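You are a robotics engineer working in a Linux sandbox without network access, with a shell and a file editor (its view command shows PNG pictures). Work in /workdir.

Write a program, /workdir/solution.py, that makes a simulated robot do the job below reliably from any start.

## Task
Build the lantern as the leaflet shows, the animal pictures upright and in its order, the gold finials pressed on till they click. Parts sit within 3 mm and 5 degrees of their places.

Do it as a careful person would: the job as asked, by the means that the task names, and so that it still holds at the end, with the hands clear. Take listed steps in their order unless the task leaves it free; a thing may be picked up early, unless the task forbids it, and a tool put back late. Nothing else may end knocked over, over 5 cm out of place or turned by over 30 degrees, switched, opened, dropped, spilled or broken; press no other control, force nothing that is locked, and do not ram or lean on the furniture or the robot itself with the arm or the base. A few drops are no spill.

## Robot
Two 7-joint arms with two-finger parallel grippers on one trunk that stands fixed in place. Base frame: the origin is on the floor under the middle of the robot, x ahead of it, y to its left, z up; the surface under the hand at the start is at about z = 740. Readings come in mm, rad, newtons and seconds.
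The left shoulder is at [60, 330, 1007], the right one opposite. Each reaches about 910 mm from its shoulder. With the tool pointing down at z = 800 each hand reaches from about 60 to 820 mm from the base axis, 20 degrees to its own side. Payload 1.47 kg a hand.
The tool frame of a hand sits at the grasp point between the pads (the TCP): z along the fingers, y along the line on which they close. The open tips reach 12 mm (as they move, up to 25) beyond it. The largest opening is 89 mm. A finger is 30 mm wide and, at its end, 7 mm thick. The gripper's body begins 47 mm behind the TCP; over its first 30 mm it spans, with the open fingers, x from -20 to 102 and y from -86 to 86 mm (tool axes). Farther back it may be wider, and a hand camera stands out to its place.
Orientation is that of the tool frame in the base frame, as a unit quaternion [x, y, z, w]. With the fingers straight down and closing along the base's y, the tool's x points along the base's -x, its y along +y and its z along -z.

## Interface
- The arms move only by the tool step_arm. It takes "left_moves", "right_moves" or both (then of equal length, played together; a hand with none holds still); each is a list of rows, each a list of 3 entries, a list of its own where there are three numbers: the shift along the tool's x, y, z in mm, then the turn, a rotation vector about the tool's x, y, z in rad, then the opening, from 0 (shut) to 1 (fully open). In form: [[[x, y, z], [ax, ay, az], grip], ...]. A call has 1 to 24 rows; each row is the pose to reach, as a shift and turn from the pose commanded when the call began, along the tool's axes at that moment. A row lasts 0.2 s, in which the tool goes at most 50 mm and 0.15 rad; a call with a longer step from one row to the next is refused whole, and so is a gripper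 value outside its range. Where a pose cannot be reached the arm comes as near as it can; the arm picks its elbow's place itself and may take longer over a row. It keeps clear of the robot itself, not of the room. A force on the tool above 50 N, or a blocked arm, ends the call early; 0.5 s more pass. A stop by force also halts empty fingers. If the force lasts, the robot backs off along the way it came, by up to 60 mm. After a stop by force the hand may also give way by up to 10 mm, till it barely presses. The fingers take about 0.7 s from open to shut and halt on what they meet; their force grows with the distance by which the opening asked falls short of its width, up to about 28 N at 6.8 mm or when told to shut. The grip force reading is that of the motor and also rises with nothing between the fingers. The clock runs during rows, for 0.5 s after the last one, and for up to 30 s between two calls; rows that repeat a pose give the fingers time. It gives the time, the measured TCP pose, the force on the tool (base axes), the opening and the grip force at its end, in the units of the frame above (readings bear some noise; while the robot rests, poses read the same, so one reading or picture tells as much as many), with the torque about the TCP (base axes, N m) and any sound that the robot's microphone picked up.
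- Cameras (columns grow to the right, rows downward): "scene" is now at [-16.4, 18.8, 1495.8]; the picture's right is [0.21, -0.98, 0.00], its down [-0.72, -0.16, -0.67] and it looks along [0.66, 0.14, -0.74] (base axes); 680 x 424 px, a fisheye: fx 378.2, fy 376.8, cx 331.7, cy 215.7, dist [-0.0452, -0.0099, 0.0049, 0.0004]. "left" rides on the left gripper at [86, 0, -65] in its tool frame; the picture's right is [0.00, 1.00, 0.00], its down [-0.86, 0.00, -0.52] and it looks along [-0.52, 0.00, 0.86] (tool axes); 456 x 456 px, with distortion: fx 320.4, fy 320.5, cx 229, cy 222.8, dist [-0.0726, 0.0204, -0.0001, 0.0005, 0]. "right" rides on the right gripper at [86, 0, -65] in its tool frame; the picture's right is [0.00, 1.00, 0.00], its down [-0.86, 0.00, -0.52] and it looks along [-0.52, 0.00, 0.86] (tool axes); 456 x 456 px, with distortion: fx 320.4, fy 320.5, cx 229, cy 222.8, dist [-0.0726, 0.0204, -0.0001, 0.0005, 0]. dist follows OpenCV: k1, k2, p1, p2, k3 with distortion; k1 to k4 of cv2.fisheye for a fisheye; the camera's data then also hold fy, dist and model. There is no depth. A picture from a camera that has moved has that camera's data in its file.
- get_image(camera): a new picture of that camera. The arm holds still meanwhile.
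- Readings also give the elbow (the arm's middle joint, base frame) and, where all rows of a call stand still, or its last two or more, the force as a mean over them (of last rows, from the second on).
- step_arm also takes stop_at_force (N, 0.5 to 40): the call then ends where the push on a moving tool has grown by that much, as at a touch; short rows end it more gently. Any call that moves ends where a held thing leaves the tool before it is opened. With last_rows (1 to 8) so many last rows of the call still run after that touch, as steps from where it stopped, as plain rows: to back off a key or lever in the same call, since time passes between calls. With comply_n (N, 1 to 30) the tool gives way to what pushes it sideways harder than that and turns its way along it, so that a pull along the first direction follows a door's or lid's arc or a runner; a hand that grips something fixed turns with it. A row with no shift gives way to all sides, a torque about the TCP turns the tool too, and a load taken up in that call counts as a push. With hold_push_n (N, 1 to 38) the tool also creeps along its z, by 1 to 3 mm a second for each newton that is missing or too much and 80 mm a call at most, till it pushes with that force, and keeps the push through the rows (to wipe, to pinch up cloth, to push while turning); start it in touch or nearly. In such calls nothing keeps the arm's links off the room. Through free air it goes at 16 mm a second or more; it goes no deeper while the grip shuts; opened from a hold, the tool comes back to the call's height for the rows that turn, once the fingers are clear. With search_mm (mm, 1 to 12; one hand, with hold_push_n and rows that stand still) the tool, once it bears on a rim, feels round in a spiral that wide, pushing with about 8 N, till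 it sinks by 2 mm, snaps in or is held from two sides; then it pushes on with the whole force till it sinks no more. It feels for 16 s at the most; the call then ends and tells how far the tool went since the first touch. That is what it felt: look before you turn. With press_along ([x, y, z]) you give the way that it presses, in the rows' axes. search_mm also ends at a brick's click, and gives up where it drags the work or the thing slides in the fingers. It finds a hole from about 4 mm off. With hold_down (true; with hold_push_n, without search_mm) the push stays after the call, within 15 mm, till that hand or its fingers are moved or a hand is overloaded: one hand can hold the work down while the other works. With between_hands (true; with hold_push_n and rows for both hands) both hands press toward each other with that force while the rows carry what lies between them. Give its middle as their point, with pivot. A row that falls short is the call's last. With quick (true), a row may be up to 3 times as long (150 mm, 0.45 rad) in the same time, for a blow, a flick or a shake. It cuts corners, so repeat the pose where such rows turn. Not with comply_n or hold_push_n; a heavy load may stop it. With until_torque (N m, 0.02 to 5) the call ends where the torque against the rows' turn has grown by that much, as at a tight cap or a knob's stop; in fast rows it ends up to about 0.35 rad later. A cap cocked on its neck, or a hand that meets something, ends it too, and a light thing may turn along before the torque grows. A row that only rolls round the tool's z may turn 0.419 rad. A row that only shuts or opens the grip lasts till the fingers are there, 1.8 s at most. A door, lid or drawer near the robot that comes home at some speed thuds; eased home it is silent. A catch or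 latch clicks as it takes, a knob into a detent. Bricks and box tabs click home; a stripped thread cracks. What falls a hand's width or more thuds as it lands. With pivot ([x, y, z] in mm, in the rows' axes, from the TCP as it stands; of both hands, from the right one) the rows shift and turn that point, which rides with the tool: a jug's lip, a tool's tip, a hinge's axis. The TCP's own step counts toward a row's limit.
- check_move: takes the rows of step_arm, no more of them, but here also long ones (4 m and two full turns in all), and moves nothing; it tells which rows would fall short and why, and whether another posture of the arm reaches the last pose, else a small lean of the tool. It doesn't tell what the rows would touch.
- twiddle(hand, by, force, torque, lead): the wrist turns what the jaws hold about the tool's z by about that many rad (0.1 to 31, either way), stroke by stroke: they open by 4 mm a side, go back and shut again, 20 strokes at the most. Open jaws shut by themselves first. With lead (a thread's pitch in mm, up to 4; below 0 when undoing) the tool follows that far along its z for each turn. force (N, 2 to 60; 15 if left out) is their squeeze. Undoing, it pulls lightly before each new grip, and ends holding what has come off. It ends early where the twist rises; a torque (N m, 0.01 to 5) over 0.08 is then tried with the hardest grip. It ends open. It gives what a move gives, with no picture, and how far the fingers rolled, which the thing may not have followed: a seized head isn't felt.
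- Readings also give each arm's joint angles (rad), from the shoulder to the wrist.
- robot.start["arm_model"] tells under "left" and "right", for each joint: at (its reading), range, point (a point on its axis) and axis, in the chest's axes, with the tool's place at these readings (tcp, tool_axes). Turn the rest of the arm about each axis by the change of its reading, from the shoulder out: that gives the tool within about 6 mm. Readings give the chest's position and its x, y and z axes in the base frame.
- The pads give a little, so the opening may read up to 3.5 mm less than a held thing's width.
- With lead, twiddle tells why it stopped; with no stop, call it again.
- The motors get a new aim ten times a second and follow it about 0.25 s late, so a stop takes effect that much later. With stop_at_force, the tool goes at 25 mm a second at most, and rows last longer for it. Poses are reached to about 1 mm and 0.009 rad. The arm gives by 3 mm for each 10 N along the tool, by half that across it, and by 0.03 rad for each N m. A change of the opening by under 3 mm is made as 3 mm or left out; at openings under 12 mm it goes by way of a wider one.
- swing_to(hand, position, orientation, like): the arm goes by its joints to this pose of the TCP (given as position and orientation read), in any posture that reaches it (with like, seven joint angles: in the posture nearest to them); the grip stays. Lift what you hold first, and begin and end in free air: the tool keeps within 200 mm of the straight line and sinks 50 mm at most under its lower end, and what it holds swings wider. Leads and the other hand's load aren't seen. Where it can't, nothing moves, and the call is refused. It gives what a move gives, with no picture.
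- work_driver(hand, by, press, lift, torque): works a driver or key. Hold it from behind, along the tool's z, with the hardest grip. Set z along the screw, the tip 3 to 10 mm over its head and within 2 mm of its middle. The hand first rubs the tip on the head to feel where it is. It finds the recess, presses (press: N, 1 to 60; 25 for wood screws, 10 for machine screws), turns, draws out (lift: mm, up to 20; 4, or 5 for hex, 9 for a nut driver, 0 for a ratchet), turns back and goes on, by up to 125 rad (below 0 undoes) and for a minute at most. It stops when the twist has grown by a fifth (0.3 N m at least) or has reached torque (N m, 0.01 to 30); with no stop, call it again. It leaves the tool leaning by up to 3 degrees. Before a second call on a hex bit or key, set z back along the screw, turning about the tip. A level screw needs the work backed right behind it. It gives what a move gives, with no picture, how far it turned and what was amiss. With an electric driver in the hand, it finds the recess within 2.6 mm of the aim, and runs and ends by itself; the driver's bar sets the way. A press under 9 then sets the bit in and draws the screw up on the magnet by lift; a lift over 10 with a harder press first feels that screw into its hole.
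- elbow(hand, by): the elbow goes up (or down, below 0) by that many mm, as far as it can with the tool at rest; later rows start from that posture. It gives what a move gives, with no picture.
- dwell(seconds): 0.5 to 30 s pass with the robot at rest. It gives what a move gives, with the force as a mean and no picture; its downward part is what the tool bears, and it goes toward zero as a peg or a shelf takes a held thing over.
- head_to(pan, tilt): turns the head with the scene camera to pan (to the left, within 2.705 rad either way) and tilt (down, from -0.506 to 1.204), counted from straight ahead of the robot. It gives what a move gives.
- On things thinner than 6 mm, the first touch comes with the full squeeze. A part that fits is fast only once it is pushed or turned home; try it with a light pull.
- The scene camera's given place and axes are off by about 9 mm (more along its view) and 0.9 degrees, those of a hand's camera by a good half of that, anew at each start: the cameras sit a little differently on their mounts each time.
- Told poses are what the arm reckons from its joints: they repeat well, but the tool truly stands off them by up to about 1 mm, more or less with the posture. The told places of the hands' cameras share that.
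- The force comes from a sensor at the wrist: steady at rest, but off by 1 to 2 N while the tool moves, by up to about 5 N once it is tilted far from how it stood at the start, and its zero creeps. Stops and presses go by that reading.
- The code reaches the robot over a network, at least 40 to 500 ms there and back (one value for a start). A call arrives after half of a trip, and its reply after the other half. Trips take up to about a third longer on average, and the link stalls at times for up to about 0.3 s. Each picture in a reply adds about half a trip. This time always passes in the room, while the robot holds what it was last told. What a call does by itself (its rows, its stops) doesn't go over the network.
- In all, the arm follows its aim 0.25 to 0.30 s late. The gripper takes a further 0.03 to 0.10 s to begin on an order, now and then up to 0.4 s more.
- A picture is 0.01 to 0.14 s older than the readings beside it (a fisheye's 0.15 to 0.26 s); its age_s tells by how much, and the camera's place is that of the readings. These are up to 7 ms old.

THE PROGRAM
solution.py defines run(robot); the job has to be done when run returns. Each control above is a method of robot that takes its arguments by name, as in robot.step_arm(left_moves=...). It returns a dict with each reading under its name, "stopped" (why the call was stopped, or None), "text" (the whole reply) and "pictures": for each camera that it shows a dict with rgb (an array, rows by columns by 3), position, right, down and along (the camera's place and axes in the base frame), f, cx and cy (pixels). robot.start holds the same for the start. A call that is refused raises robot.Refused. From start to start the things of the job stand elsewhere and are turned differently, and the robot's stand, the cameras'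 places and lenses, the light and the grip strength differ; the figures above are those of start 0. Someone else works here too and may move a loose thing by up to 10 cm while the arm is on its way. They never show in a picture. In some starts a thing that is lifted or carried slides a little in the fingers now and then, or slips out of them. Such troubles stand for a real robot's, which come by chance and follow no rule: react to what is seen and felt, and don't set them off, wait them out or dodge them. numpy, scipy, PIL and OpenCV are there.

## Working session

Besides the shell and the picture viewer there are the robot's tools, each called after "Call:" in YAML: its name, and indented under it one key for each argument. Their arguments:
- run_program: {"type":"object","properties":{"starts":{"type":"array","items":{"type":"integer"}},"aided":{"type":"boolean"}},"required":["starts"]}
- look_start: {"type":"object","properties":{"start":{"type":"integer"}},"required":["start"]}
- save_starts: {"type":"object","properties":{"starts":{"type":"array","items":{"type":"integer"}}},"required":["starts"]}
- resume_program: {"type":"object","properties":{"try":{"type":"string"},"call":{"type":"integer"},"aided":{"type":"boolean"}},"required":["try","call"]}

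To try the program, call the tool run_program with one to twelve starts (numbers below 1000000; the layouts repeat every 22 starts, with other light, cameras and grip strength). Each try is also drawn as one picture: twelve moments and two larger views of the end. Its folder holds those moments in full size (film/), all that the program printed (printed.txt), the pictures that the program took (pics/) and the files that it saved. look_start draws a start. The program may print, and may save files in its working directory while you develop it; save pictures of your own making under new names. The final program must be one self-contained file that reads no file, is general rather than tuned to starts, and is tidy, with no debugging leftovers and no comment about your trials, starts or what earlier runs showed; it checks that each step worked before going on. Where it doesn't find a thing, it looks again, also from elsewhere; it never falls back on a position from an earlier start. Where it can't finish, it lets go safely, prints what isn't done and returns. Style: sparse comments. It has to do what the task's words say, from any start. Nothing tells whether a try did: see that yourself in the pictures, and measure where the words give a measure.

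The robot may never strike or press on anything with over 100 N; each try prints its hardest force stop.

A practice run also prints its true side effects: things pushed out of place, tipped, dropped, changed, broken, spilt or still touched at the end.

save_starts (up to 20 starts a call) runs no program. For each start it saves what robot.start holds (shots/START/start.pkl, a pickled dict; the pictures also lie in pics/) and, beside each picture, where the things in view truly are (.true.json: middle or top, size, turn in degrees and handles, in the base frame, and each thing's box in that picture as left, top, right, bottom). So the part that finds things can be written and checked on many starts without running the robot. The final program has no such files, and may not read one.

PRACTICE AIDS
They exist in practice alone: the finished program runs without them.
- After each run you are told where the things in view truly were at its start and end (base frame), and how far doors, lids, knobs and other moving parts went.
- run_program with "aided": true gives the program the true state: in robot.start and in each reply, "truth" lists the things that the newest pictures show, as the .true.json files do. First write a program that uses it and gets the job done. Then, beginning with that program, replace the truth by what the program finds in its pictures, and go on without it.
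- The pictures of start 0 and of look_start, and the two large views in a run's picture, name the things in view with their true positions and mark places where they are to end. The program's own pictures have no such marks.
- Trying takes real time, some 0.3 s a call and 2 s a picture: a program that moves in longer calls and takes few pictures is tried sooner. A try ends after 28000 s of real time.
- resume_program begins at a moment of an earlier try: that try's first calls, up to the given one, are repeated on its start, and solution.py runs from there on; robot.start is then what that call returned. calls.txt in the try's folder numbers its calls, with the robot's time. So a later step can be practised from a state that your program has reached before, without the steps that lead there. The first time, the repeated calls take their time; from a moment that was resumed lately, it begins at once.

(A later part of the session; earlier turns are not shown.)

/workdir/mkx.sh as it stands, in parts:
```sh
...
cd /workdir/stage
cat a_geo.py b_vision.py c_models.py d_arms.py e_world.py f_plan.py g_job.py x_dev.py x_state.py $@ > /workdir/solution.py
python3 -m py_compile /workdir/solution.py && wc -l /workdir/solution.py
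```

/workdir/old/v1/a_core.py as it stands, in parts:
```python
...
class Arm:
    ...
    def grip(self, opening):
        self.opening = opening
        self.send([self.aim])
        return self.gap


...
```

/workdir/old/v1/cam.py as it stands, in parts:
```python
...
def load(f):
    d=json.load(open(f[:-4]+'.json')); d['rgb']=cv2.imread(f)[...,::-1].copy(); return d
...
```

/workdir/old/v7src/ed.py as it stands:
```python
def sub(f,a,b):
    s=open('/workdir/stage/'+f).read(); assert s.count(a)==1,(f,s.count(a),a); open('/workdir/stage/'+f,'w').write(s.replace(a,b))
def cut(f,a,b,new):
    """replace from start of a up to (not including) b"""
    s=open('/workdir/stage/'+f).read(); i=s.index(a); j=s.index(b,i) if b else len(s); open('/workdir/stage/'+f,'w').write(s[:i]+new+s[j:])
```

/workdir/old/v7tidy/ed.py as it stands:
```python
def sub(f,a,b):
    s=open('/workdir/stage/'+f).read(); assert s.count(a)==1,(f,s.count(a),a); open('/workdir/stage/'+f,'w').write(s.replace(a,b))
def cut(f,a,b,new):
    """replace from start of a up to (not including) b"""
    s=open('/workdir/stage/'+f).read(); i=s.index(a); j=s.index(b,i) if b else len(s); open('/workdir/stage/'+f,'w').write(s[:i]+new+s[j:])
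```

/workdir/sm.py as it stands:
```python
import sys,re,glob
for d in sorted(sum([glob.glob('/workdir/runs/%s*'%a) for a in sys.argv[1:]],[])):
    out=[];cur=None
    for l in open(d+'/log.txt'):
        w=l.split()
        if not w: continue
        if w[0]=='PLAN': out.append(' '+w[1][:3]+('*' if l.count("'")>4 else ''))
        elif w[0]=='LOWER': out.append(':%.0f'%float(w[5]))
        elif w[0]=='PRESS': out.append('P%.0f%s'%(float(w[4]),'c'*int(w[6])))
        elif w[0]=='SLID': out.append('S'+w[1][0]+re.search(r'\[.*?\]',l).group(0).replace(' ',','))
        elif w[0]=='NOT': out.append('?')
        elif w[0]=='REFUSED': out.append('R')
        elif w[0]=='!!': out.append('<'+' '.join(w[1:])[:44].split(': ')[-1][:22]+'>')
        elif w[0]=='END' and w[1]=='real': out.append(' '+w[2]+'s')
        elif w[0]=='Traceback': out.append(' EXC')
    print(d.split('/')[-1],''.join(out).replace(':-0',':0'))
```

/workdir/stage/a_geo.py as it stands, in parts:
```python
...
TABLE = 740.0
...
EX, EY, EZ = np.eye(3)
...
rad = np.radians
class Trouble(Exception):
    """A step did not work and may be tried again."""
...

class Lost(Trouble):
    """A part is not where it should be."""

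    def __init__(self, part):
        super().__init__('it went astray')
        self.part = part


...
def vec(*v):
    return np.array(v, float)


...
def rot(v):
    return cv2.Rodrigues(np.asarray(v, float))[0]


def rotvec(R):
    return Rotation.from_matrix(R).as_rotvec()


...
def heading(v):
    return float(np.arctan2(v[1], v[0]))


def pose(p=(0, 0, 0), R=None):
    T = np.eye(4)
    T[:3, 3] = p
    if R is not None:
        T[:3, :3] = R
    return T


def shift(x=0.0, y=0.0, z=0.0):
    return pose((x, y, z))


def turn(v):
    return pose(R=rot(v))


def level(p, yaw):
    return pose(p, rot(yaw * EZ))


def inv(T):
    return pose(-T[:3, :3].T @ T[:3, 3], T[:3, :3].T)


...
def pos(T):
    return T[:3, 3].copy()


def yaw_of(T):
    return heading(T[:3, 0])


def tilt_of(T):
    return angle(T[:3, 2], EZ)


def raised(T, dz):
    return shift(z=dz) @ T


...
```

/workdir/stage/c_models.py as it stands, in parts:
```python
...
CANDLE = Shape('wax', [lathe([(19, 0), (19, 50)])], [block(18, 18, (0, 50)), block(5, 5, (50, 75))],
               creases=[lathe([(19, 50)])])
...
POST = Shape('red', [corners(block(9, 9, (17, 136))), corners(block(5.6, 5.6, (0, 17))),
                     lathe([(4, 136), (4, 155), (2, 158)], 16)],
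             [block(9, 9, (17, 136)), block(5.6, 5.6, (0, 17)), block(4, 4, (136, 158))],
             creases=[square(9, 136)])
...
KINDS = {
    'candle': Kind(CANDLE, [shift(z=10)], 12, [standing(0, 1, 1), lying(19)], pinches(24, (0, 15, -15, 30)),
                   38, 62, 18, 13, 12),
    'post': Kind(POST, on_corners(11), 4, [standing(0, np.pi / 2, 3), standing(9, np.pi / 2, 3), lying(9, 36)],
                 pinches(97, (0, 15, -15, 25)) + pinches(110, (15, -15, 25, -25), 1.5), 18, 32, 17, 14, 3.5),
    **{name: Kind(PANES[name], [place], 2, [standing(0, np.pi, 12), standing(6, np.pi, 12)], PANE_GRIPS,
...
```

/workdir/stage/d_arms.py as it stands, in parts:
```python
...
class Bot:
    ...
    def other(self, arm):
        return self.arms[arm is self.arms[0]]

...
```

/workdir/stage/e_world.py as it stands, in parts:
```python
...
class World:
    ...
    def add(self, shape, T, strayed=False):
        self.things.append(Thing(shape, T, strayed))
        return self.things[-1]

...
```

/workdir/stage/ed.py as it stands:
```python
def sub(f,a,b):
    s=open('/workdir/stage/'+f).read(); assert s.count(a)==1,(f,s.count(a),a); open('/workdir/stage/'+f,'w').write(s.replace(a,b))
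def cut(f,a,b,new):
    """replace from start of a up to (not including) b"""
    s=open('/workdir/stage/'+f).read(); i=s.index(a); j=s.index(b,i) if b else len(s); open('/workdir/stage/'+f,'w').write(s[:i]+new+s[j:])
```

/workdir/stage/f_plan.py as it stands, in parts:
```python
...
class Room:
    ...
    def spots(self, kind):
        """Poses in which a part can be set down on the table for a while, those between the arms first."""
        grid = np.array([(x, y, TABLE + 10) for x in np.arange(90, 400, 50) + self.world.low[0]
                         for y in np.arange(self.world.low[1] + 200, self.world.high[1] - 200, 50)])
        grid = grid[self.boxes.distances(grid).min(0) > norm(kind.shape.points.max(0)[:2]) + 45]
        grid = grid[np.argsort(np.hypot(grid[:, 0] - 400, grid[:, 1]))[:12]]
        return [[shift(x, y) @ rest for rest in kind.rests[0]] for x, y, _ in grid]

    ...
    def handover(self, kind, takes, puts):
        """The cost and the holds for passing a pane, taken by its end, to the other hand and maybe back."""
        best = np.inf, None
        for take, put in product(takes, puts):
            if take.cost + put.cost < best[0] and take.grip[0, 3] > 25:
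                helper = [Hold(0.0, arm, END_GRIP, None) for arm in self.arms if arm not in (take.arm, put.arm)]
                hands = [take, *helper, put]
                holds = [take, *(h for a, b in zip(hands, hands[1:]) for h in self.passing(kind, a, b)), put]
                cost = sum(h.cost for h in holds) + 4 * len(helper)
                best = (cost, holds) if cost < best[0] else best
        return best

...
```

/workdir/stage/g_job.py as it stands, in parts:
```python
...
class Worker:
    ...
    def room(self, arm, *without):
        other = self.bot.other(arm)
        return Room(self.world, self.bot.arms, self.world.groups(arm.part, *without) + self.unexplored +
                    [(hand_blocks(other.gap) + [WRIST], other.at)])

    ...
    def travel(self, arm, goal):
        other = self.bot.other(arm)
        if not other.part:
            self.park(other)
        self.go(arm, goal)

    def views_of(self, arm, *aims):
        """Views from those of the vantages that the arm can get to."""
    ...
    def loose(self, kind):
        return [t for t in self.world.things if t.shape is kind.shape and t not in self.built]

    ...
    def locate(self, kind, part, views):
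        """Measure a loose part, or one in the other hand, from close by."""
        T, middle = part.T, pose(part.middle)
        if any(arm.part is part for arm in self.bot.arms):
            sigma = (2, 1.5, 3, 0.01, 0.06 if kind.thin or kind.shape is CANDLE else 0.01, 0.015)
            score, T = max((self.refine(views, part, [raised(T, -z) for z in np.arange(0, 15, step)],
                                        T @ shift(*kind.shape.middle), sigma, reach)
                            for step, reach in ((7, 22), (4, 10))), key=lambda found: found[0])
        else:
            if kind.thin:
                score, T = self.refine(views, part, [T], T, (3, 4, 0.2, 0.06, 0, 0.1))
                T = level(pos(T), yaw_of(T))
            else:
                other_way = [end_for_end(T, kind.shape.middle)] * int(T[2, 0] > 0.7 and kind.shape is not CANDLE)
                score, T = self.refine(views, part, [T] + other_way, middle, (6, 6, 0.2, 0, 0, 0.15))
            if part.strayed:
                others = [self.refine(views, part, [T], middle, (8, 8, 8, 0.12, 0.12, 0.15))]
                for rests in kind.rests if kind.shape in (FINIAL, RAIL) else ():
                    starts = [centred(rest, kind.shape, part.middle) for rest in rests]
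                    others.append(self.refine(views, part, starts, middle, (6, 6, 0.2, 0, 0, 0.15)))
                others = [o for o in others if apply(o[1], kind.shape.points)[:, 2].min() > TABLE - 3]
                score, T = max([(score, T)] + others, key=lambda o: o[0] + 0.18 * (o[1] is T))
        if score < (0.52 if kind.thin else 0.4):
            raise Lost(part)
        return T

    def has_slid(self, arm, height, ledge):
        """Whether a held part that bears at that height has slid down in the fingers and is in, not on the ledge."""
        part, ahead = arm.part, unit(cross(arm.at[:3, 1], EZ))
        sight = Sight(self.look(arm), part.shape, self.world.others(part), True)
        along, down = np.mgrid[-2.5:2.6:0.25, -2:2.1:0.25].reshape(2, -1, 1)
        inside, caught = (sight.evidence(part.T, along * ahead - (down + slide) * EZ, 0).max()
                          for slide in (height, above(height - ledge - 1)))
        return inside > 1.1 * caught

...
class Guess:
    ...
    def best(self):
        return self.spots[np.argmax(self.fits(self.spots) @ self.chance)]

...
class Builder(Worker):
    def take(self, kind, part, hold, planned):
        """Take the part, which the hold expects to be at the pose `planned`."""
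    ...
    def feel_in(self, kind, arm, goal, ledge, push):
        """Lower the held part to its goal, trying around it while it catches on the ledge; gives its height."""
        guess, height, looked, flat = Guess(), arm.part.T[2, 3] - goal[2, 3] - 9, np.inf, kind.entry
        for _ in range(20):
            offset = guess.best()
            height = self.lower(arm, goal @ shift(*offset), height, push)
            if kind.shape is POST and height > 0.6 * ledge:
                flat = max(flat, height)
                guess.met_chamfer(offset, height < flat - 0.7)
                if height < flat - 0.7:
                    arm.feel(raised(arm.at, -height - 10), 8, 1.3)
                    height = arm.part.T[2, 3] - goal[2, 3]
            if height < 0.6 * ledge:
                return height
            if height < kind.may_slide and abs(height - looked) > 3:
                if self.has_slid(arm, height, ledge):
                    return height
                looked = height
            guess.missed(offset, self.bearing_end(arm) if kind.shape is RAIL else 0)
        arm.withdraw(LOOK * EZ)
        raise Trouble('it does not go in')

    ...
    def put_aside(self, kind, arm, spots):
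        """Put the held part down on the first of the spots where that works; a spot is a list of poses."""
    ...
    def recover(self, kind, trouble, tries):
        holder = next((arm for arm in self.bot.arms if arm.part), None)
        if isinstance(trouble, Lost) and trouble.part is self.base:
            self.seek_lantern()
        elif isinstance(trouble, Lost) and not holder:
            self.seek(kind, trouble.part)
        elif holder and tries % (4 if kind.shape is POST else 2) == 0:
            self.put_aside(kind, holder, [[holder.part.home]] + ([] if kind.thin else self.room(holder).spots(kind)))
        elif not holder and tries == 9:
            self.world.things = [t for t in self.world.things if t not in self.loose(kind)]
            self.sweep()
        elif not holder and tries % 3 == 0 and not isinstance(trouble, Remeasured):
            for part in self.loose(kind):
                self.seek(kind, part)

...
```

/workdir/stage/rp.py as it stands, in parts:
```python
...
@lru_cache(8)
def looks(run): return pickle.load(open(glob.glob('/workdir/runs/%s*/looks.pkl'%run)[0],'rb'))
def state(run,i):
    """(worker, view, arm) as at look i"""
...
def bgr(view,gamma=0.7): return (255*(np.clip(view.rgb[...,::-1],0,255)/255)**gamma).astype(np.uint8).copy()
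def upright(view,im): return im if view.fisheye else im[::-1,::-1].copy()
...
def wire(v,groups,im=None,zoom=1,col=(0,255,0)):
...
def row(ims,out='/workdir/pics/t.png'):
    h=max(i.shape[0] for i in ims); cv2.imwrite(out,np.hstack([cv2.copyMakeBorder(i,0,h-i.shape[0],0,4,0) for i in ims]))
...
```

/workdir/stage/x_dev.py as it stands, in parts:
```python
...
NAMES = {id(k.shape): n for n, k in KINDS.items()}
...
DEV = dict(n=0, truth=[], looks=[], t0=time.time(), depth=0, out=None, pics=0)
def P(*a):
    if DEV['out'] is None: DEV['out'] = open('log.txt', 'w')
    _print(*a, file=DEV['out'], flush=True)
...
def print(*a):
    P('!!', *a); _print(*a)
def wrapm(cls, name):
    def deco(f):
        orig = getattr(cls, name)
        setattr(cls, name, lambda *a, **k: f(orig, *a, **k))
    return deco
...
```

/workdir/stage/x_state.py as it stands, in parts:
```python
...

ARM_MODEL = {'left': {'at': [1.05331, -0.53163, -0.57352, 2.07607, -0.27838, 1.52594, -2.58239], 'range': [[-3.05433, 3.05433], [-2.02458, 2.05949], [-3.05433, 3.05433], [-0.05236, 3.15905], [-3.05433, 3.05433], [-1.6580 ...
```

```bash
cd /workdir && grep -n "PLAN bear" -A45 runs/052_start8815/log.txt | head -70; sed -n 280,292p runs/052_start8815/calls.txt | cut -c1-150
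```

```text
307:PLAN bear [ 727. -247.] -> [590. 152.] ['r5:1.5', 'r5:4.7'] 1s call 270 real 1173
308-   271 step_ r 2  t565 [642.  106.1 997.7] F [-0.3 -0.7  0.4] g 14.0  
309-   272 swing r 0  t567 [ 682.3 -241.9  915.2] F [-0.3 -0.7  0.7] g 14.0  
310-   273 step_ r 1  t569 [ 682.3 -242.   915.2] F [-0.3 -0.8  0.7] g 28.1  
311- look 48 right call 275
312-   276 swing r 0  t573 [ 726.6 -241.7  915. ] F [-0.5 -0.6  0.8] g 28.1  
313- look 49 right call 278
314- FIT refine bear 0.96 202 moved [-0.6 -1.  -0. ] deg [-1.2 -0.   0.3] 
315- FIT refine bear 0.81 182 moved [-0.  -0.3  0. ] deg [-0.   0.  -0.1] 
316-   279 step_ r 3  t576 [ 726.9 -242.9  903.8] F [-0.5 -0.8  0.9] g 28.1  
317-   280 step_ r 13 5 t580 [ 727.4 -242.   839.5] F [-0.4 -0.5  0.8] g 28.1  
318-   281 step_ r 1  t581 [ 727.3 -242.   839.5] F [-0.4 -0.6  0.8] g 2.9  
319-   282 step_ r 8  t583 [ 727.4 -241.8  914.7] F [-0.5 -0.8  0.2] g 2.9  
320-   283 step_ r 2  t585 [ 727.5 -241.8  974.7] F [-0.5 -0.7  0.3] g 2.9  
321-   284 swing r 0  t589 [ 596.2  152.  1087.5] F [-0.1 -0.4  0.4] g 2.9  
322-   285 step_ r 2  t591 [ 596.2  152.4 1027.1] F [-0.5  0.4 -0.3] g 2.9  
323- look 50 right call 287
324- LANTERN 0.93 269 [0.3 0.6 0.2] -0.19 deg -> [590.3 100.7] -0.09
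325-   288 step_ r 4  t595 [ 596.2  152.5 1023.9] F [-0.4  0.3  0.1] g 2.9  
326-   289 step_ r 24 5 t598 [ 596.5  153.2 1006.3] F [-0.4  0.4  0.9] g 2.9 STOP 
327- LOWER bear from 157 short 144.6 off [0.7 0.9]
328- MISSED [0. 0.] next [1.2 0. ]
329-   290 step_ r 4  t600 [ 598.3  152.1 1011.8] F [-0.4  0.3  0.2] g 2.9  
330-   291 step_ r 24 5 t602 [ 597.   153.1 1006.5] F [-0.4  0.3  1. ] g 2.9 STOP 
331- LOWER bear from 145 short 144.8 off [-0.4  1. ]
332- MISSED [1.2 0. ] next [-1.2  0. ]
333-   292 step_ r 4  t604 [ 595.4  152.  1011.2] F [-0.3  0.5  0.3] g 2.9  
334-   293 step_ r 24 5 t606 [ 595.   152.9 1006.2] F [-0.5  0.6  1.1] g 2.9 STOP 
335- LOWER bear from 145 short 144.5 off [-0.1  0.4]
336- MISSED [-1.2  0. ] next [ 0.  -1.5]
337-   294 step_ r 4  t608 [ 596.8  151.5 1011.3] F [-0.4  0.4  0.2] g 2.9  
338-   295 step_ r 24 5 t610 [ 596.5  151.5 1006.6] F [-0.3  0.2  1.2] g 2.9 STOP 
339- LOWER bear from 144 short 144.9 off [-0.   0.5]
340- MISSED [ 0.  -1.5] next [0.  1.5]
341-   296 step_ r 4  t613 [ 596.   153.5 1010.8] F [-0.3  0.6  0.2] g 2.9  
342-   297 step_ r 24 5 t615 [ 597.   154.4 1006.4] F [-0.3  0.5  1.5] g 2.9 STOP 
343- LOWER bear from 145 short 144.7 off [0.6 0.6]
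344- MISSED [0.  1.5] next [-1.8 -1. ]
345-   298 step_ r 4  t617 [ 594.5  151.8 1011.1] F [-0.4  0.4  0.3] g 2.9  
346-   299 step_ r 24 5 t619 [ 595.1  152.1 1005.9] F [-0.6  0.6  1.6] g 2.9 STOP 
347- LOWER bear from 145 short 144.2 off [1.  0.5]
348- MISSED [-1.8 -1. ] next [1.8 1. ]
349-   300 step_ r 4  t622 [ 597.5  153.5 1010.4] F [-0.3  0.4  0.2] g 2.9  
350-   301 step_ r 24 5 t624 [ 598.7  153.7 1006.5] F [-0.4  0.4  0.9] g 2.9 STOP 
351- LOWER bear from 144 short 144.8 off [1.1 0.8]
352- MISSED [1.8 1. ] next [ 1.8 -1.2]
--
407:PLAN bear [594. 151.] -> [590. 153.] ['r13:0.0', 'r13:4.3'] 0s call 328 real 1389
408-   329 step_ r 1  t684 [ 596.5  153.1 1028.3] F [-0.3  0.2  0. ] g 2.9  
409- look 51 right call 331
410- LANTERN 0.91 262 [ 0.2 -0.5  0.1] 0.03 deg -> [590.4 100.2] -0.06
411-   332 step_ r 4  t688 [ 596.4  151.7 1023.9] F [-0.4  0.5  0.3] g 2.9  
412-   333 step_ r 24 5 t691 [ 597.1  152.9 1009.3] F [-0.5  0.4  1.3] g 2.9 STOP 
413- LOWER bear from 157 short 147.7 off [0.8 1.1]
414- MISSED [0. 0.] next [1.2 0. ]
415-   334 step_ r 4  t693 [ 597.8  151.7 1013.9] F [-0.3  0.5  0.3] g 2.9  
416-   335 step_ r 24 5 t695 [ 597.8  152.3 1009.4] F [-0.4  0.5  0.9] g 2.9 STOP 
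417- LOWER bear from 148 short 147.8 off [ 0.6 -0.1]
418- MISSED [1.2 0. ] next [-1.2  0. ]
419-   336 step_ r 4  t697 [ 596.   151.5 1014.3] F [-0.2  0.2  0. ] g 2.9  
420-   337 step_ r 24 5 t699 [ 595.6  153.7 1009. ] F [-0.4  0.3  1.4] g 2.9 STOP 
421- LOWER bear from 148 short 147.4 off [0.5 2.2]
422- MISSED [-1.2  0. ] next [ 0.  -1.5]
423-   338 step_ r 4  t702 [ 595.8  150.4 1014. ] F [-0.5  0.5  0.2] g 2.9  
424-   339 step_ r 24 5 t704 [ 597.   150.7 1009.1] F [-0.6  0.2  1.4] g 2.9 STOP 
425- LOWER bear from 147 short 147.5 off [0.5 0.1]
426- MISSED [ 0.  -1.5] next [0.  1.5]
427-   340 step_ r 4  t706 [ 596.5  153.1 1013.9] F [-0.4  0.3  0.1] g 2.9  
428-   341 step_ r 24 5 t708 [ 596.4  154.7 1008.8] F [-0.3  0.5  1.4] g 2.9 STOP 
429- LOWER bear from 148 short 147.2 off [0.5 1.2]
280 579.7 s step_arm
281 581.0 s step_arm
282 583.4 s step_arm
283 585.4 s step_arm
284 589.3 s swing_to
285 590.6 s step_arm
286 591.9 s dwell
287 592.2 s get_image
288 594.6 s step_arm
289 597.5 s step_arm
290 599.9 s step_arm
291 601.8 s step_arm
292 604.2 s step_arm
```

```bash
cd /workdir/stage && cp -r ../stage ../old/v8 2>/dev/null; cat > emb2.py <<'EOF'
"""python3 emb2.py run:look ... : writes x_resume.py; resume at the printed call"""
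import pickle,glob,sys,numpy as np
out=[]
for key in sys.argv[1:]:
    run,i=key.split(':'); i=int(i)
    L=pickle.load(open(glob.glob('/workdir/runs/%s*/looks.pkl'%run)[0],'rb')); e=L[i]
    cams={}
    for f in L[:i+1]: cams[f['cam']]=dict(fix=f['camera']['fix'].tolist(),wood=np.array(f['camera']['wood']).tolist())
    homes={}
    for k,h in enumerate(e['held']):
        if h is not None:
            j=i
            while h in L[j]['held']: j-=1
            homes[h]=L[j]['things'][h][1].tolist()
    out.append(dict(key=key,q=np.array(e['q']).tolist(),cams=cams,table=np.array(e['table']).tolist(),held=e['held'],homes=homes,
        things=[(n,T.tolist(),None if p is None else p.tolist()) for n,T,p in e['things']],n=e['n']-1))
    print(key,'resume at call',e['n']-1)
am=[l for l in open('x_state.py') if l.startswith('ARM_MODEL')][0]
open('x_resume.py','w').write('\n\n'+am+'SAVED = '+repr(out)+'''
def restore(s):
    q = np.array([a.q for a in s.bot.arms]); st = min(SAVED, key=lambda e: np.abs(np.array(e['q']) - q).max())
    shapes = {n: (KINDS[n].shape if n in KINDS else globals()[n]) for n in NAMES.values()}
    P('RESTORE', st['key'], np.abs(np.array(st['q']) - q).max()); DEV['n'] = st['n']
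    for n, c in st['cams'].items(): s.cameras[n].fix, s.cameras[n].wood = np.array(c['fix']), np.array(c['wood'])
    s.world.low, s.world.high = np.array(st['table']); s.unexplored = []
    for n, T, place in st['things']:
        t = s.world.add(shapes[n], np.array(T), n in KINDS and place is None and tilt_of(np.array(T)) > 1)
        if n == 'BASE': s.base = t
        if place is not None: s.built[t] = np.array(place)
    for a, h in zip(s.bot.arms, st['held']):
        if h is not None:
            a.part = s.world.things[h]; a.grip = inv(a.part.T) @ a.at; a.width = a.gap; a.opening = 0; a.part.home = np.array(st['homes'][h])
Worker.survey = restore
_run2 = run
def run(robot):
    robot.start.setdefault('arm_model', ARM_MODEL)
    _run2(robot)
''')
EOF
cat > ../mkr.sh <<'EOF'
#!/bin/bash
cd /workdir/stage
cat a_geo.py b_vision.py c_models.py d_arms.py e_world.py f_plan.py g_job.py x_dev.py x_resume.py $@ > /workdir/solution.py
python3 -m py_compile /workdir/solution.py && wc -l /workdir/solution.py
EOF
chmod +x ../mkr.sh; python3 emb2.py 052_start8815:50
cat > t40.py <<'EOF'
from rp import *
ims=[]
for i in (49,50,51,52,53):
    w,v,a=state('052_start8815',i)
    part=a.part or w.loose(KINDS['bear'])[0]
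    ims.append(upright(v,wire(v,[(part.shape.blocks,part.T)],zoom=1)))
row(ims[:4])
EOF
python3 t40.py
```

```text
052_start8815:50 resume at call 286
```

View /workdir/pics/t.png

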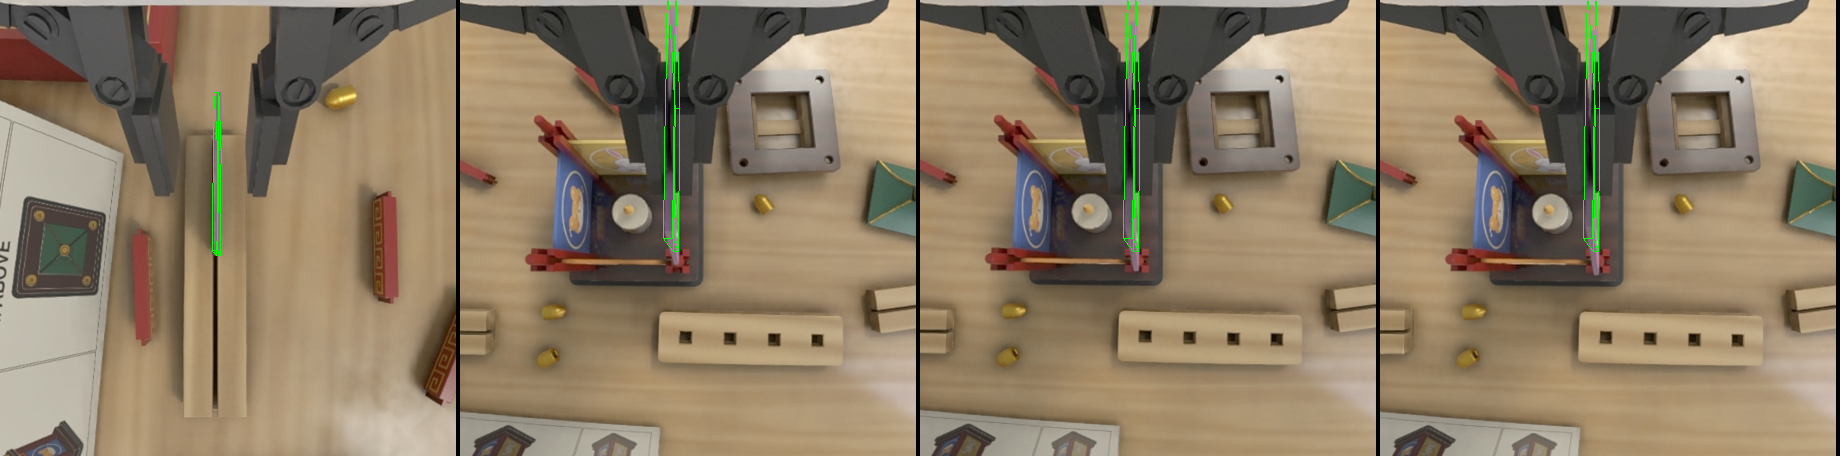

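```bash
cd /workdir && python3 sm.py 03 04 05 | grep -oE " (rab|dog|cat|bea)\*?(:[-0-9]+){2,}" | cut -c1-60 | sort | uniq -c | sort -rn | head -20
cd stage && cat > e1.py <<'EOF'
from ed import *
sub('g_job.py','''            sigma = (2, 1.5, 3, 0.01, 0.06 if kind.thin or kind.shape is CANDLE else 0.01, 0.015)
''','''            sigma = (2 + 3 * kind.thin, 1.5, 3, 0.01, 0.06 if kind.thin or kind.shape is CANDLE else 0.01, 0.015)
''')
sub('g_job.py','''    def has_slid(self, arm, height, ledge):''','''    def remeasure(self, arm):
        """Show the held part to the other hand's camera, to learn how it has slid or turned in the fingers."""
        part, point = arm.part, vec(420, 0, TABLE + 200)
        self.travel(arm, level(point, heading(point - arm.chain.shoulder) - yaw_of(arm.grip)) @ arm.grip)
        views = self.views_of(self.bot.other(arm), *[(part.middle, 270, rad(a), np.pi, np.pi) for a in (60, 40)])
        pads = arm.at @ shift(z=15)
        starts = [raised(pads, -z) @ turn(rad(a) * EY) @ inv(pads) @ part.T for z in (0, 8, 16) for a in (0, 10, -10)]
        fit, T = self.world.fit(views, part.shape, starts, pads, (5, 1, 8, 0.01, 0.15, 0.01), 22, [part])
        if fit.score < 0.5:
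            raise Trouble('it does not show clearly in the fingers')
        moved = inv(pads) @ T @ inv(part.T) @ pads
        part.T = pads @ pose(pos(moved) * (1, 0, 1), rot(rotvec(moved[:3, :3]) * EY)) @ inv(pads) @ part.T
        arm.grip = inv(part.T) @ arm.at

    def has_slid(self, arm, height, ledge):''')
sub('g_job.py','''            sigma = (2 + 3 * kind.thin, 1.5, 3,''','''            sigma = (2, 1.5, 3,''')
sub('g_job.py','for _ in range(20):\n            offset','for _ in range(6 if kind.thin else 20):\n            offset')
sub('g_job.py','''        elif holder and tries % (4 if kind.shape is POST else 2) == 0:
            self.put_aside(kind, holder, [[holder.part.home]] + ([] if kind.thin else self.room(holder).spots(kind)))
''','''        elif holder and (kind.thin or kind.shape is POST) and tries % 4:
            self.remeasure(holder)
        elif holder and tries % 2 == 0:
            self.put_aside(kind, holder, [[holder.part.home]] + ([] if kind.thin else self.room(holder).spots(kind)))
''')
EOF
PYTHONPATH=. python3 e1.py
cat > stop.py <<'EOF'


@wrapm(Builder, 'secure')
def _(orig, s, *a):
    orig(s, *a); DEV['done'] = DEV.get('done', 0) + 1
    if DEV['done'] >= globals().get('STOP_AFTER', 1): DEV['done'] = 0; raise KeyboardInterrupt
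@wrapm(Builder, 'build')
def _(orig, s):
    try: orig(s)
    except KeyboardInterrupt: P('STOPPED EARLY')
EOF
cd .. && ./mkr.sh stop.py
```

```text
2048 /workdir/solution.pyTraceback (most recent call last):
  File "/workdir/sm.py", line 4, in <module>
    for l in open(d+'/log.txt'):
             ~~~~^^^^^^^^^^^^^^
FileNotFoundError: [Errno 2] No such file or directory: '/workdir/runs/030_start0/log.txt'
```

Call:
resume_program:
  try: "052_start8815"
  call: 286

```text
start 8815: the program ran to its end; ended at 768 s after 86 calls; force stops 0; side effects: none; picture: runs/053_start8815/film.png
truly, at the start (base frame, mm): electric candle middle [649.0, -290.0, 778.0], turned -116.0 degrees; grooved post middle [730.0, 309.0, 828.0], turned -92.0 degrees; grooved post middle [729.0, 259.0, 828.0], turned -92.0 degrees; grooved post middle [727.0, 209.0, 828.0], turned -92.0 degrees; grooved post middle [726.0, 159.0, 828.0], turned -92.0 degrees; rabbit pane middle [677.0, 559.0, 794.0], turned -83.0 degrees; fret rail middle [787.0, -174.0, 751.0], turned -86.0 degrees; dog pane middle [691.0, 439.0, 794.0], turned -83.0 degrees; fret rail middle [523.0, -125.0, 751.0], turned -115.0 degrees; cat pane middle [727.0, -128.0, 794.0], turned -89.0 degrees; fret rail middle [426.0, 50.0, 751.0], turned -135.0 degrees; bear pane middle [729.0, -248.0, 794.0], turned -89.0 degrees; fret rail middle [584.0, -211.0, 751.0], turned -90.0 degrees; top frame middle [469.0, 276.0, 761.0], turned -87.0 degrees; lantern roof middle [563.0, 433.0, 770.0], turned -103.0 degrees; gold finial middle [620.0, -346.0, 749.0], turned -161.0 degrees
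truly, at the end (base frame, mm): grooved post middle [538.0, 152.0, 830.0], turned -179.0 degrees; grooved post middle [642.0, 48.0, 830.0], turned 180.0 degrees; grooved post middle [642.0, 152.0, 830.0], turned 180.0 degrees; grooved post middle [538.0, 48.0, 830.0], turned 0.0 degrees; rabbit pane middle [538.0, 100.0, 816.0], turned -90.0 degrees; fret rail middle [787.0, -174.0, 751.0], turned -86.0 degrees; dog pane middle [591.0, 47.0, 816.0], turned 0.0 degrees; fret rail middle [523.0, -125.0, 751.0], turned -115.0 degrees; cat pane middle [643.0, 100.0, 816.0], turned -90.0 degrees; fret rail middle [426.0, 50.0, 751.0], turned -135.0 degrees; bear pane middle [591.0, 153.0, 816.0], turned 180.0 degrees; fret rail middle [584.0, -211.0, 751.0], turned -90.0 degrees; top frame middle [469.0, 276.0, 761.0], turned -87.0 degrees; lantern roof middle [563.0, 433.0, 770.0], turned -103.0 degrees; gold finial middle [620.0, -346.0, 749.0], turned -161.0 degrees
bear: it does not go in
bear: no grip reaches it
bear: no grip reaches it
bear: no grip reaches it
bear: it went astray
not built in: 4 x rail, 1 x frame, 4 x finial, 1 x roof
```

```bash
cd /workdir && cut -c1-170 runs/053_start8815/log.txt | grep -v "step_\|MISSED" | head -70; sed -i 's/for l in open(d+.\/log.txt.):/for l in (open(d+"\/log.txt") if glob.glob(d+"\/log.txt") else ()):/' sm.py;  python3 sm.py 03 04 05 | grep -oE " (rab|dog|cat|bea)\*?(:[-0-9]+){2,}" | cut -c1-60 | sort | uniq -c | sort -rn | head -20
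```

```text
RESTORE 052_start8815:50 0.0
PLAN bear [590. 153.] -> [590. 152.] ['r13:0.0', 'r13:4.2'] 0s call 286 real 0
 look 0 right call 288
 LANTERN 0.94 272 [0.3 0.5 0.2] -0.18 deg -> [590.4 100.6] -0.08
 LOWER bear from 157 short 144.6 off [1.2 0. ]
 LOWER bear from 145 short 144.8 off [1.  1.4]
 LOWER bear from 145 short 144.2 off [0.8 0.2]
 LOWER bear from 144 short 144.7 off [0.2 0.6]
 LOWER bear from 145 short 144.5 off [ 0.7 -0.3]
 LOWER bear from 145 short 144.7 off [-0.4  0.5]
!! bear: it does not go in
   303 swing r 0  t627 [ 528.3   99.7 1092.1] F [-0.6  0.5  0.3] g 2.9  
   304 swing r 0  t629 [ 424.5    4.2 1033.5] F [-0.5  0.   0.6] g 2.9  
   305 swing l 0  t632 [ 376.7  317.7 1081.3] F [ 2.5  0.  -1.1] g 0.0  
   306 swing l 0  t635 [ 322.1  116.8 1073.3] F [ 3.7 -0.5 -1.2] g 0.0  
 look 1 left call 309
   310 swing l 0  t646 [ 366.2  103.8 1118. ] F [ 2.9 -1.  -0.5] g 88.9  
 look 2 left call 312
 FIT remeasure bear 0.96 310 moved [  3.7   3.4 -12.5] deg [ 0.2 -9.1  0.2] 
!! bear: no grip reaches it
   313 swing l 0  t652 [ 387.5  330.8 1093.3] F [ 2.8 -0.5 -0.6] g 88.9  
   314 swing l 0  t654 [ 259.7  540.1 1100. ] F [ 0.9  0.1 -0.1] g 88.9  
   315 swing r 0  t656 [ 427.5    7.  1044.7] F [-0.3 -0.2  0. ] g 2.9  
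   316 swing l 0  t659 [ 376.3  318.2 1080.8] F [ 3.   0.  -0.9] g 88.9  
   317 swing l 0  t661 [ 322.   116.8 1073.2] F [ 4.  -0.8 -1.1] g 88.9  
 look 3 left call 319
   320 swing l 0  t665 [ 314.3  124.7 1051.8] F [ 4.6 -0.8 -1.6] g 88.9  
 look 4 left call 322
 FIT remeasure bear 0.97 388 moved [ 0.7 -0.8 -0.2] deg [ 0.   0.2 -0.4] 
!! bear: no grip reaches it
   323 swing l 0  t670 [ 372.2  305.4 1073.5] F [ 3.5 -0.1 -1.3] g 88.9  
   324 swing l 0  t673 [ 259.9  540.8 1099.8] F [1.  0.4 0. ] g 88.9  
   325 swing l 0  t676 [ 377.1  318.4 1080.5] F [ 3.2  0.1 -1.2] g 88.9  
   326 swing l 0  t678 [ 322.   116.8 1072.3] F [ 4.3 -0.4 -1.6] g 88.9  
 look 5 left call 328
   329 swing l 0  t682 [ 314.2  124.3 1051.1] F [ 4.8 -0.9 -1.6] g 88.9  
 look 6 left call 331
 FIT remeasure bear 0.96 385 moved [ 0.4 -0.9 -0. ] deg [-0.   0.1 -0.4] 
!! bear: no grip reaches it
   332 swing l 0  t687 [ 372.3  305.6 1073. ] F [ 3.5 -0.3 -1.2] g 88.9  
   333 swing l 0  t690 [ 259.8  540.2 1099.6] F [ 1.2  0.2 -0.1] g 88.9  
   334 swing r 0  t692 [ 605.   -74.5 1023.2] F [-0.2 -0.3  0.3] g 2.9  
   335 swing r 0  t694 [ 727.1 -237.2  956.9] F [ 0.2 -0.5  0.7] g 2.9  
!! bear: it went astray
   339 swing r 0  t703 [ 687.5 -252.5 1059.8] F [-0.7  0.3  0.6] g 0.0  
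 look 7 right call 342
   343 swing r 0  t708 [ 673.6 -144.5 1040.9] F [-0.4  0.7  0. ] g 88.9  
 look 8 right call 345
 find bear [('0.29', 737, -242)]
 find bear [('0.29', 736, -241)]
PLAN bear [ 736. -241.] -> [590. 153.] ['r5:1.5', 'r5:4.7'] 0s call 345 real 149
   347 swing r 0  t715 [ 680.9 -210.   956.6] F [0.1 0.2 0.4] g 27.7  
   348 swing r 0  t717 [ 691.5 -236.   915.1] F [-0.3 -0.2  1. ] g 27.7  
 look 9 right call 350
   351 swing r 0  t721 [ 736.2 -235.1  915.3] F [-0.3 -0.6  0.8] g 27.7  
 look 10 right call 353
 FIT refine bear 0.88 145 moved [-2.8  0.1 -0.1] deg [ 3.   0.  -0.2] 
 FIT refine bear 0.70 218 moved [-0.  -0.2  0. ] deg [0.1 0.  0.2] 
 FIT refine bear 0.97 164 moved [-0.2  0.5 -0.6] deg [ 6.7 -0.1 -0.2] 
 FIT refine bear 0.89 237 moved [-0.2 -0.2 -0. ] deg [-0.  -0.   0.1] 
   359 swing r 0  t738 [ 595.8  152.1 1088.9] F [-0.7  0.1  0.3] g 2.9  
 look 11 right call 362
 LANTERN 0.94 273 [-0.2 -0.3  0. ] 0.10 deg -> [590.2 100.3] 0.02
 LOWER bear from 156 short -1.1 off [0.3 0.7]
 look 12 right call 370
 LANTERN 0.92 390 [-0.3  0.1  0.3] -0.06 deg -> [589.9 100.4] -0.05
 FIT shows bear 0.72 100 moved [ 0.   0.4 -0. ] deg [-0.2  0.   0. ] 
STOPPED EARLY
   371 swing r 0  t766 [ 578.8 -150.9 1059.8] F [0.4 0.3 0.3] g 14.0  
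   372 swing r 0  t768 [ 400.  -330.2 1099.8] F [ 0.2 -0.2  0.4] g 14.0  
      1  dog:124:124:125:124:124:124:124:124:124:124:124:124:124:124
      1  dog:124:124:124:124:124:124:124:124:124:124:124:124:124:124
      1  dog:123:123:123:123:124:123:123:124:123:123:123:123:123:123
      1  dog:123:123:123:123:122:123:123:123:123:122:123:122:122:122
      1  dog:122:123:122:123:123:123:123:123:123:122:123:123:123:122
      1  dog:122:122:122:123:122:122:122:122:122:122:122:122:122:122
      1  dog:122:122:121:122:121:121:122:122:121:121:122:121:121:122
      1  dog:121:121:121:121:121:121:121:121:121:120:121:121:121:121
      1  dog:119:119:119:119:118:118:119:118:118:118:118:118:118:118
      1  dog:119:118:118:118:118:118:118:118:118:118:118:118:118:118
      1  dog:118:118:113:113:113:-10
      1  bea:155:156
      1  bea:150:151:150:150:150:150:150:150:150:149:151:150:150:150
      1  bea:150:150:150:153:133:133:133:134:132:133:134:133:133:133
      1  bea:148:148:147:148:147:147:148:148:147:147:148:148:148:147
      1  bea:145:145:144:145:145:144:145:145:144:144:145:145:145:144
      1  bea:145:145:144:145:144:145
      1  bea:142:142:5
      1  bea*:143:143:8
```

```bash
cd /workdir && cut -c1-230 runs/053_start8815/log.txt | grep -A7 "335 swing"; cd stage; cat > t40.py <<'EOF'
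from rp import *
ims=[]
for i in (1,2,4,7,10):
    w,v,a=state('053_start8815',i)
    part=w.loose(KINDS['bear'])
    ims.append(upright(v,wire(v,[(p.shape.blocks,p.T) for p in part],zoom=1)))
row(ims[:4])
EOF
python3 t40.py
```

```text
   335 swing r 0  t694 [ 727.1 -237.2  956.9] F [ 0.2 -0.5  0.7] g 2.9  
   336 step_ r 2  t695 [ 726.9 -236.9  896.4] F [ 0.1 -0.3  0.6] g 2.9  
   337 step_ r 4  t697 [ 727.4 -236.9  892.7] F [ 0.  -0.5  0.4] g 2.9  
   338 step_ r 24 3.5 t700 [ 726.7 -237.   882.1] F [ 0.1 -0.4  0.7] g 0.0 stopped in row 9 (right hand): the held thing left the tool; the commanded pose is now the measured one 
!! bear: it went astray
   339 swing r 0  t703 [ 687.5 -252.5 1059.8] F [-0.7  0.3  0.6] g 0.0  
   340 step_ r 1  t704 [ 687.4 -252.  1060.2] F [-0.7  0.3  0.5] g 88.9  
 look 7 right call 342
```

View /workdir/pics/t.png

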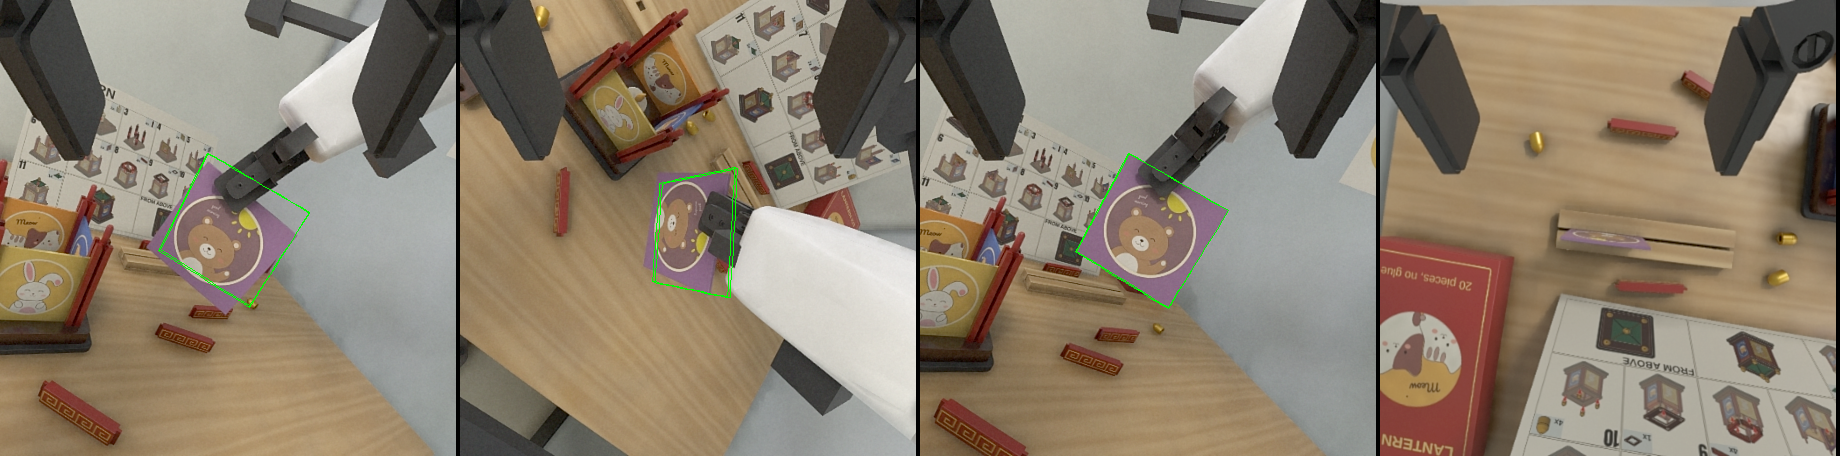

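```bash
cd /workdir/stage && cat > e1.py <<'EOF'
from ed import *
sub('a_geo.py','''class Lost(Trouble):''','''class Jammed(Trouble):
    """A held part does not go into its place."""


class Lost(Trouble):''')
sub('g_job.py',"raise Trouble('it does not go in')","raise Jammed('it does not go in')")
sub('g_job.py',"elif holder and (kind.thin or kind.shape is POST) and tries % 4:","elif holder and isinstance(trouble, Jammed) and (kind.thin or kind.shape is POST) and tries % 4:")
sub('f_plan.py','''if take.cost + put.cost < best[0] and take.grip[0, 3] > 25:''','''if take.cost + put.cost < best[0] and (take.arm.part or take.grip[0, 3] > 25):''')
sub('f_plan.py','''for passing a pane, taken by its end, to''','''for passing a pane, held or taken by its end, to''')
EOF
PYTHONPATH=. python3 e1.py; cd ..; grep -n "astray" -B6 -A22 runs/052_start8803/log.txt | cut -c1-170 | head -40;  grep -n "astray" -B3 -A40 runs/052_start8812/log.txt | grep -v swing | cut -c1-170 | head -50
```

```text
162-   142 step_ l 3  t290 [697.9 273.2 934.4] F [0.5 0.4 0.6] g 31.9  
163-   143 step_ l 13 5 t293 [697.3 273.2 871. ] F [0.2 0.1 0.8] g 31.9  
164-   144 step_ l 1  t294 [697.2 273.2 870.8] F [0.  0.2 0.6] g 17.9  
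165-   145 step_ l 8  t297 [697.1 273.4 945.3] F [-0.2  0.1  0.1] g 17.9  
166-   146 step_ l 2  t299 [ 696.1  273.1 1004.7] F [0.4 0.  0.3] g 17.9  
167-   147 swing l 0  t301 [ 584.5  184.4 1046.5] F [-0.4 -1.1  2.8] g 0.0 stopped (left hand): the held thing left the tool; the commanded pose is now the measured one h
168:!! post: it went astray
169-   148 swing l 0  t303 [ 546.6  195.5 1060. ] F [-0.1 -0.1  0.6] g 0.0  
170-   149 step_ l 1  t305 [ 546.8  195.3 1060.3] F [ 0.1 -0.1  0.4] g 88.9  
171- look 29 left call 151
172-   152 swing l 0  t308 [ 576.2  300.9 1041.5] F [0.3 0.4 0.5] g 88.9  
173- look 30 left call 154
174- find post []
175- find post []
176- find post [('0.64', 596, 232)]
177-!! stand up post [518.  220.5 749. ]
178-!! post: no grip can stand it up
179-!! stand up post [518.  220.5 749. ]
180-!! post: no grip can stand it up
181-   155 swing l 0  t316 [ 658.2  325.1 1060.3] F [0.  0.1 0.6] g 88.9  
182- look 31 left call 157
183-   158 swing l 0  t320 [ 659.   435.4 1040.9] F [0.3 0.2 0.8] g 88.9  
184- look 32 left call 160
185- find post [('0.55', 698, 324)]
186- find post [('0.57', 698, 324)]
187- find post []
188-   161 swing l 0  t326 [ 479.   229.8 1060.2] F [-0.3  0.3  0.3] g 88.9  
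189- look 33 left call 163
190-   164 swing l 0  t330 [ 504.5  336.5 1040.9] F [ 0.1 -0.1  0.7] g 88.9  
192-   168 step_ l 8  t312 [730.6 376.5 945.1] F [-0.3  0.   0. ] g 18.1  
193-   169 step_ l 2  t313 [ 729.9  377.3 1005.2] F [-0.4  0.3 -0.4] g 18.1  
195:!! post: it went astray
198-   173 step_ l 1  t319 [ 607.3  211.4 1060.1] F [-0.2  0.3  0.3] g 88.8  
199- look 32 left call 175
201- look 33 left call 178
202- find post []
203- find post []
204- find post []
206- look 34 scene call 181
208- look 35 left call 184
210- look 36 left call 187
212- look 37 left call 190
215- look 38 left call 194
219-   198 step_ r 1  t354 [ 388.9 -225.1 1090.1] F [-0.1  0.  -0.5] g 88.8  
220- look 39 right call 200
222- look 40 right call 203
223- find post []
224- find post []
225- find post [('0.18', 696, 189)]
226-!! stand up post [626.3 152.  749. ]
227-   204 step_ l 1  t375 [ 259.8  540.2 1099.3] F [-0.2  0.2  0.3] g 35.7  
231-   208 step_ l 4  t385 [642.8 211.9 845.4] F [-0.1  0.3  0.1] g 35.7  
232- look 41 left call 210
233-   211 step_ l 4  t388 [643.4 211.6 974.4] F [ 0.   0.3 -0.9] g 35.7  
235- look 42 left call 214
```

```bash
cd /workdir/stage; cat > t40.py <<'EOF'
from rp import *
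ims=[]
for run,i in (('052_start8803',29),('052_start8803',30),('052_start8812',32),('052_start8812',33)):
    w,v,a=state(run,i)
    ims.append(upright(v,bgr(v)))
row(ims[:4])
EOF
python3 t40.py
```

```text
(no output)
```

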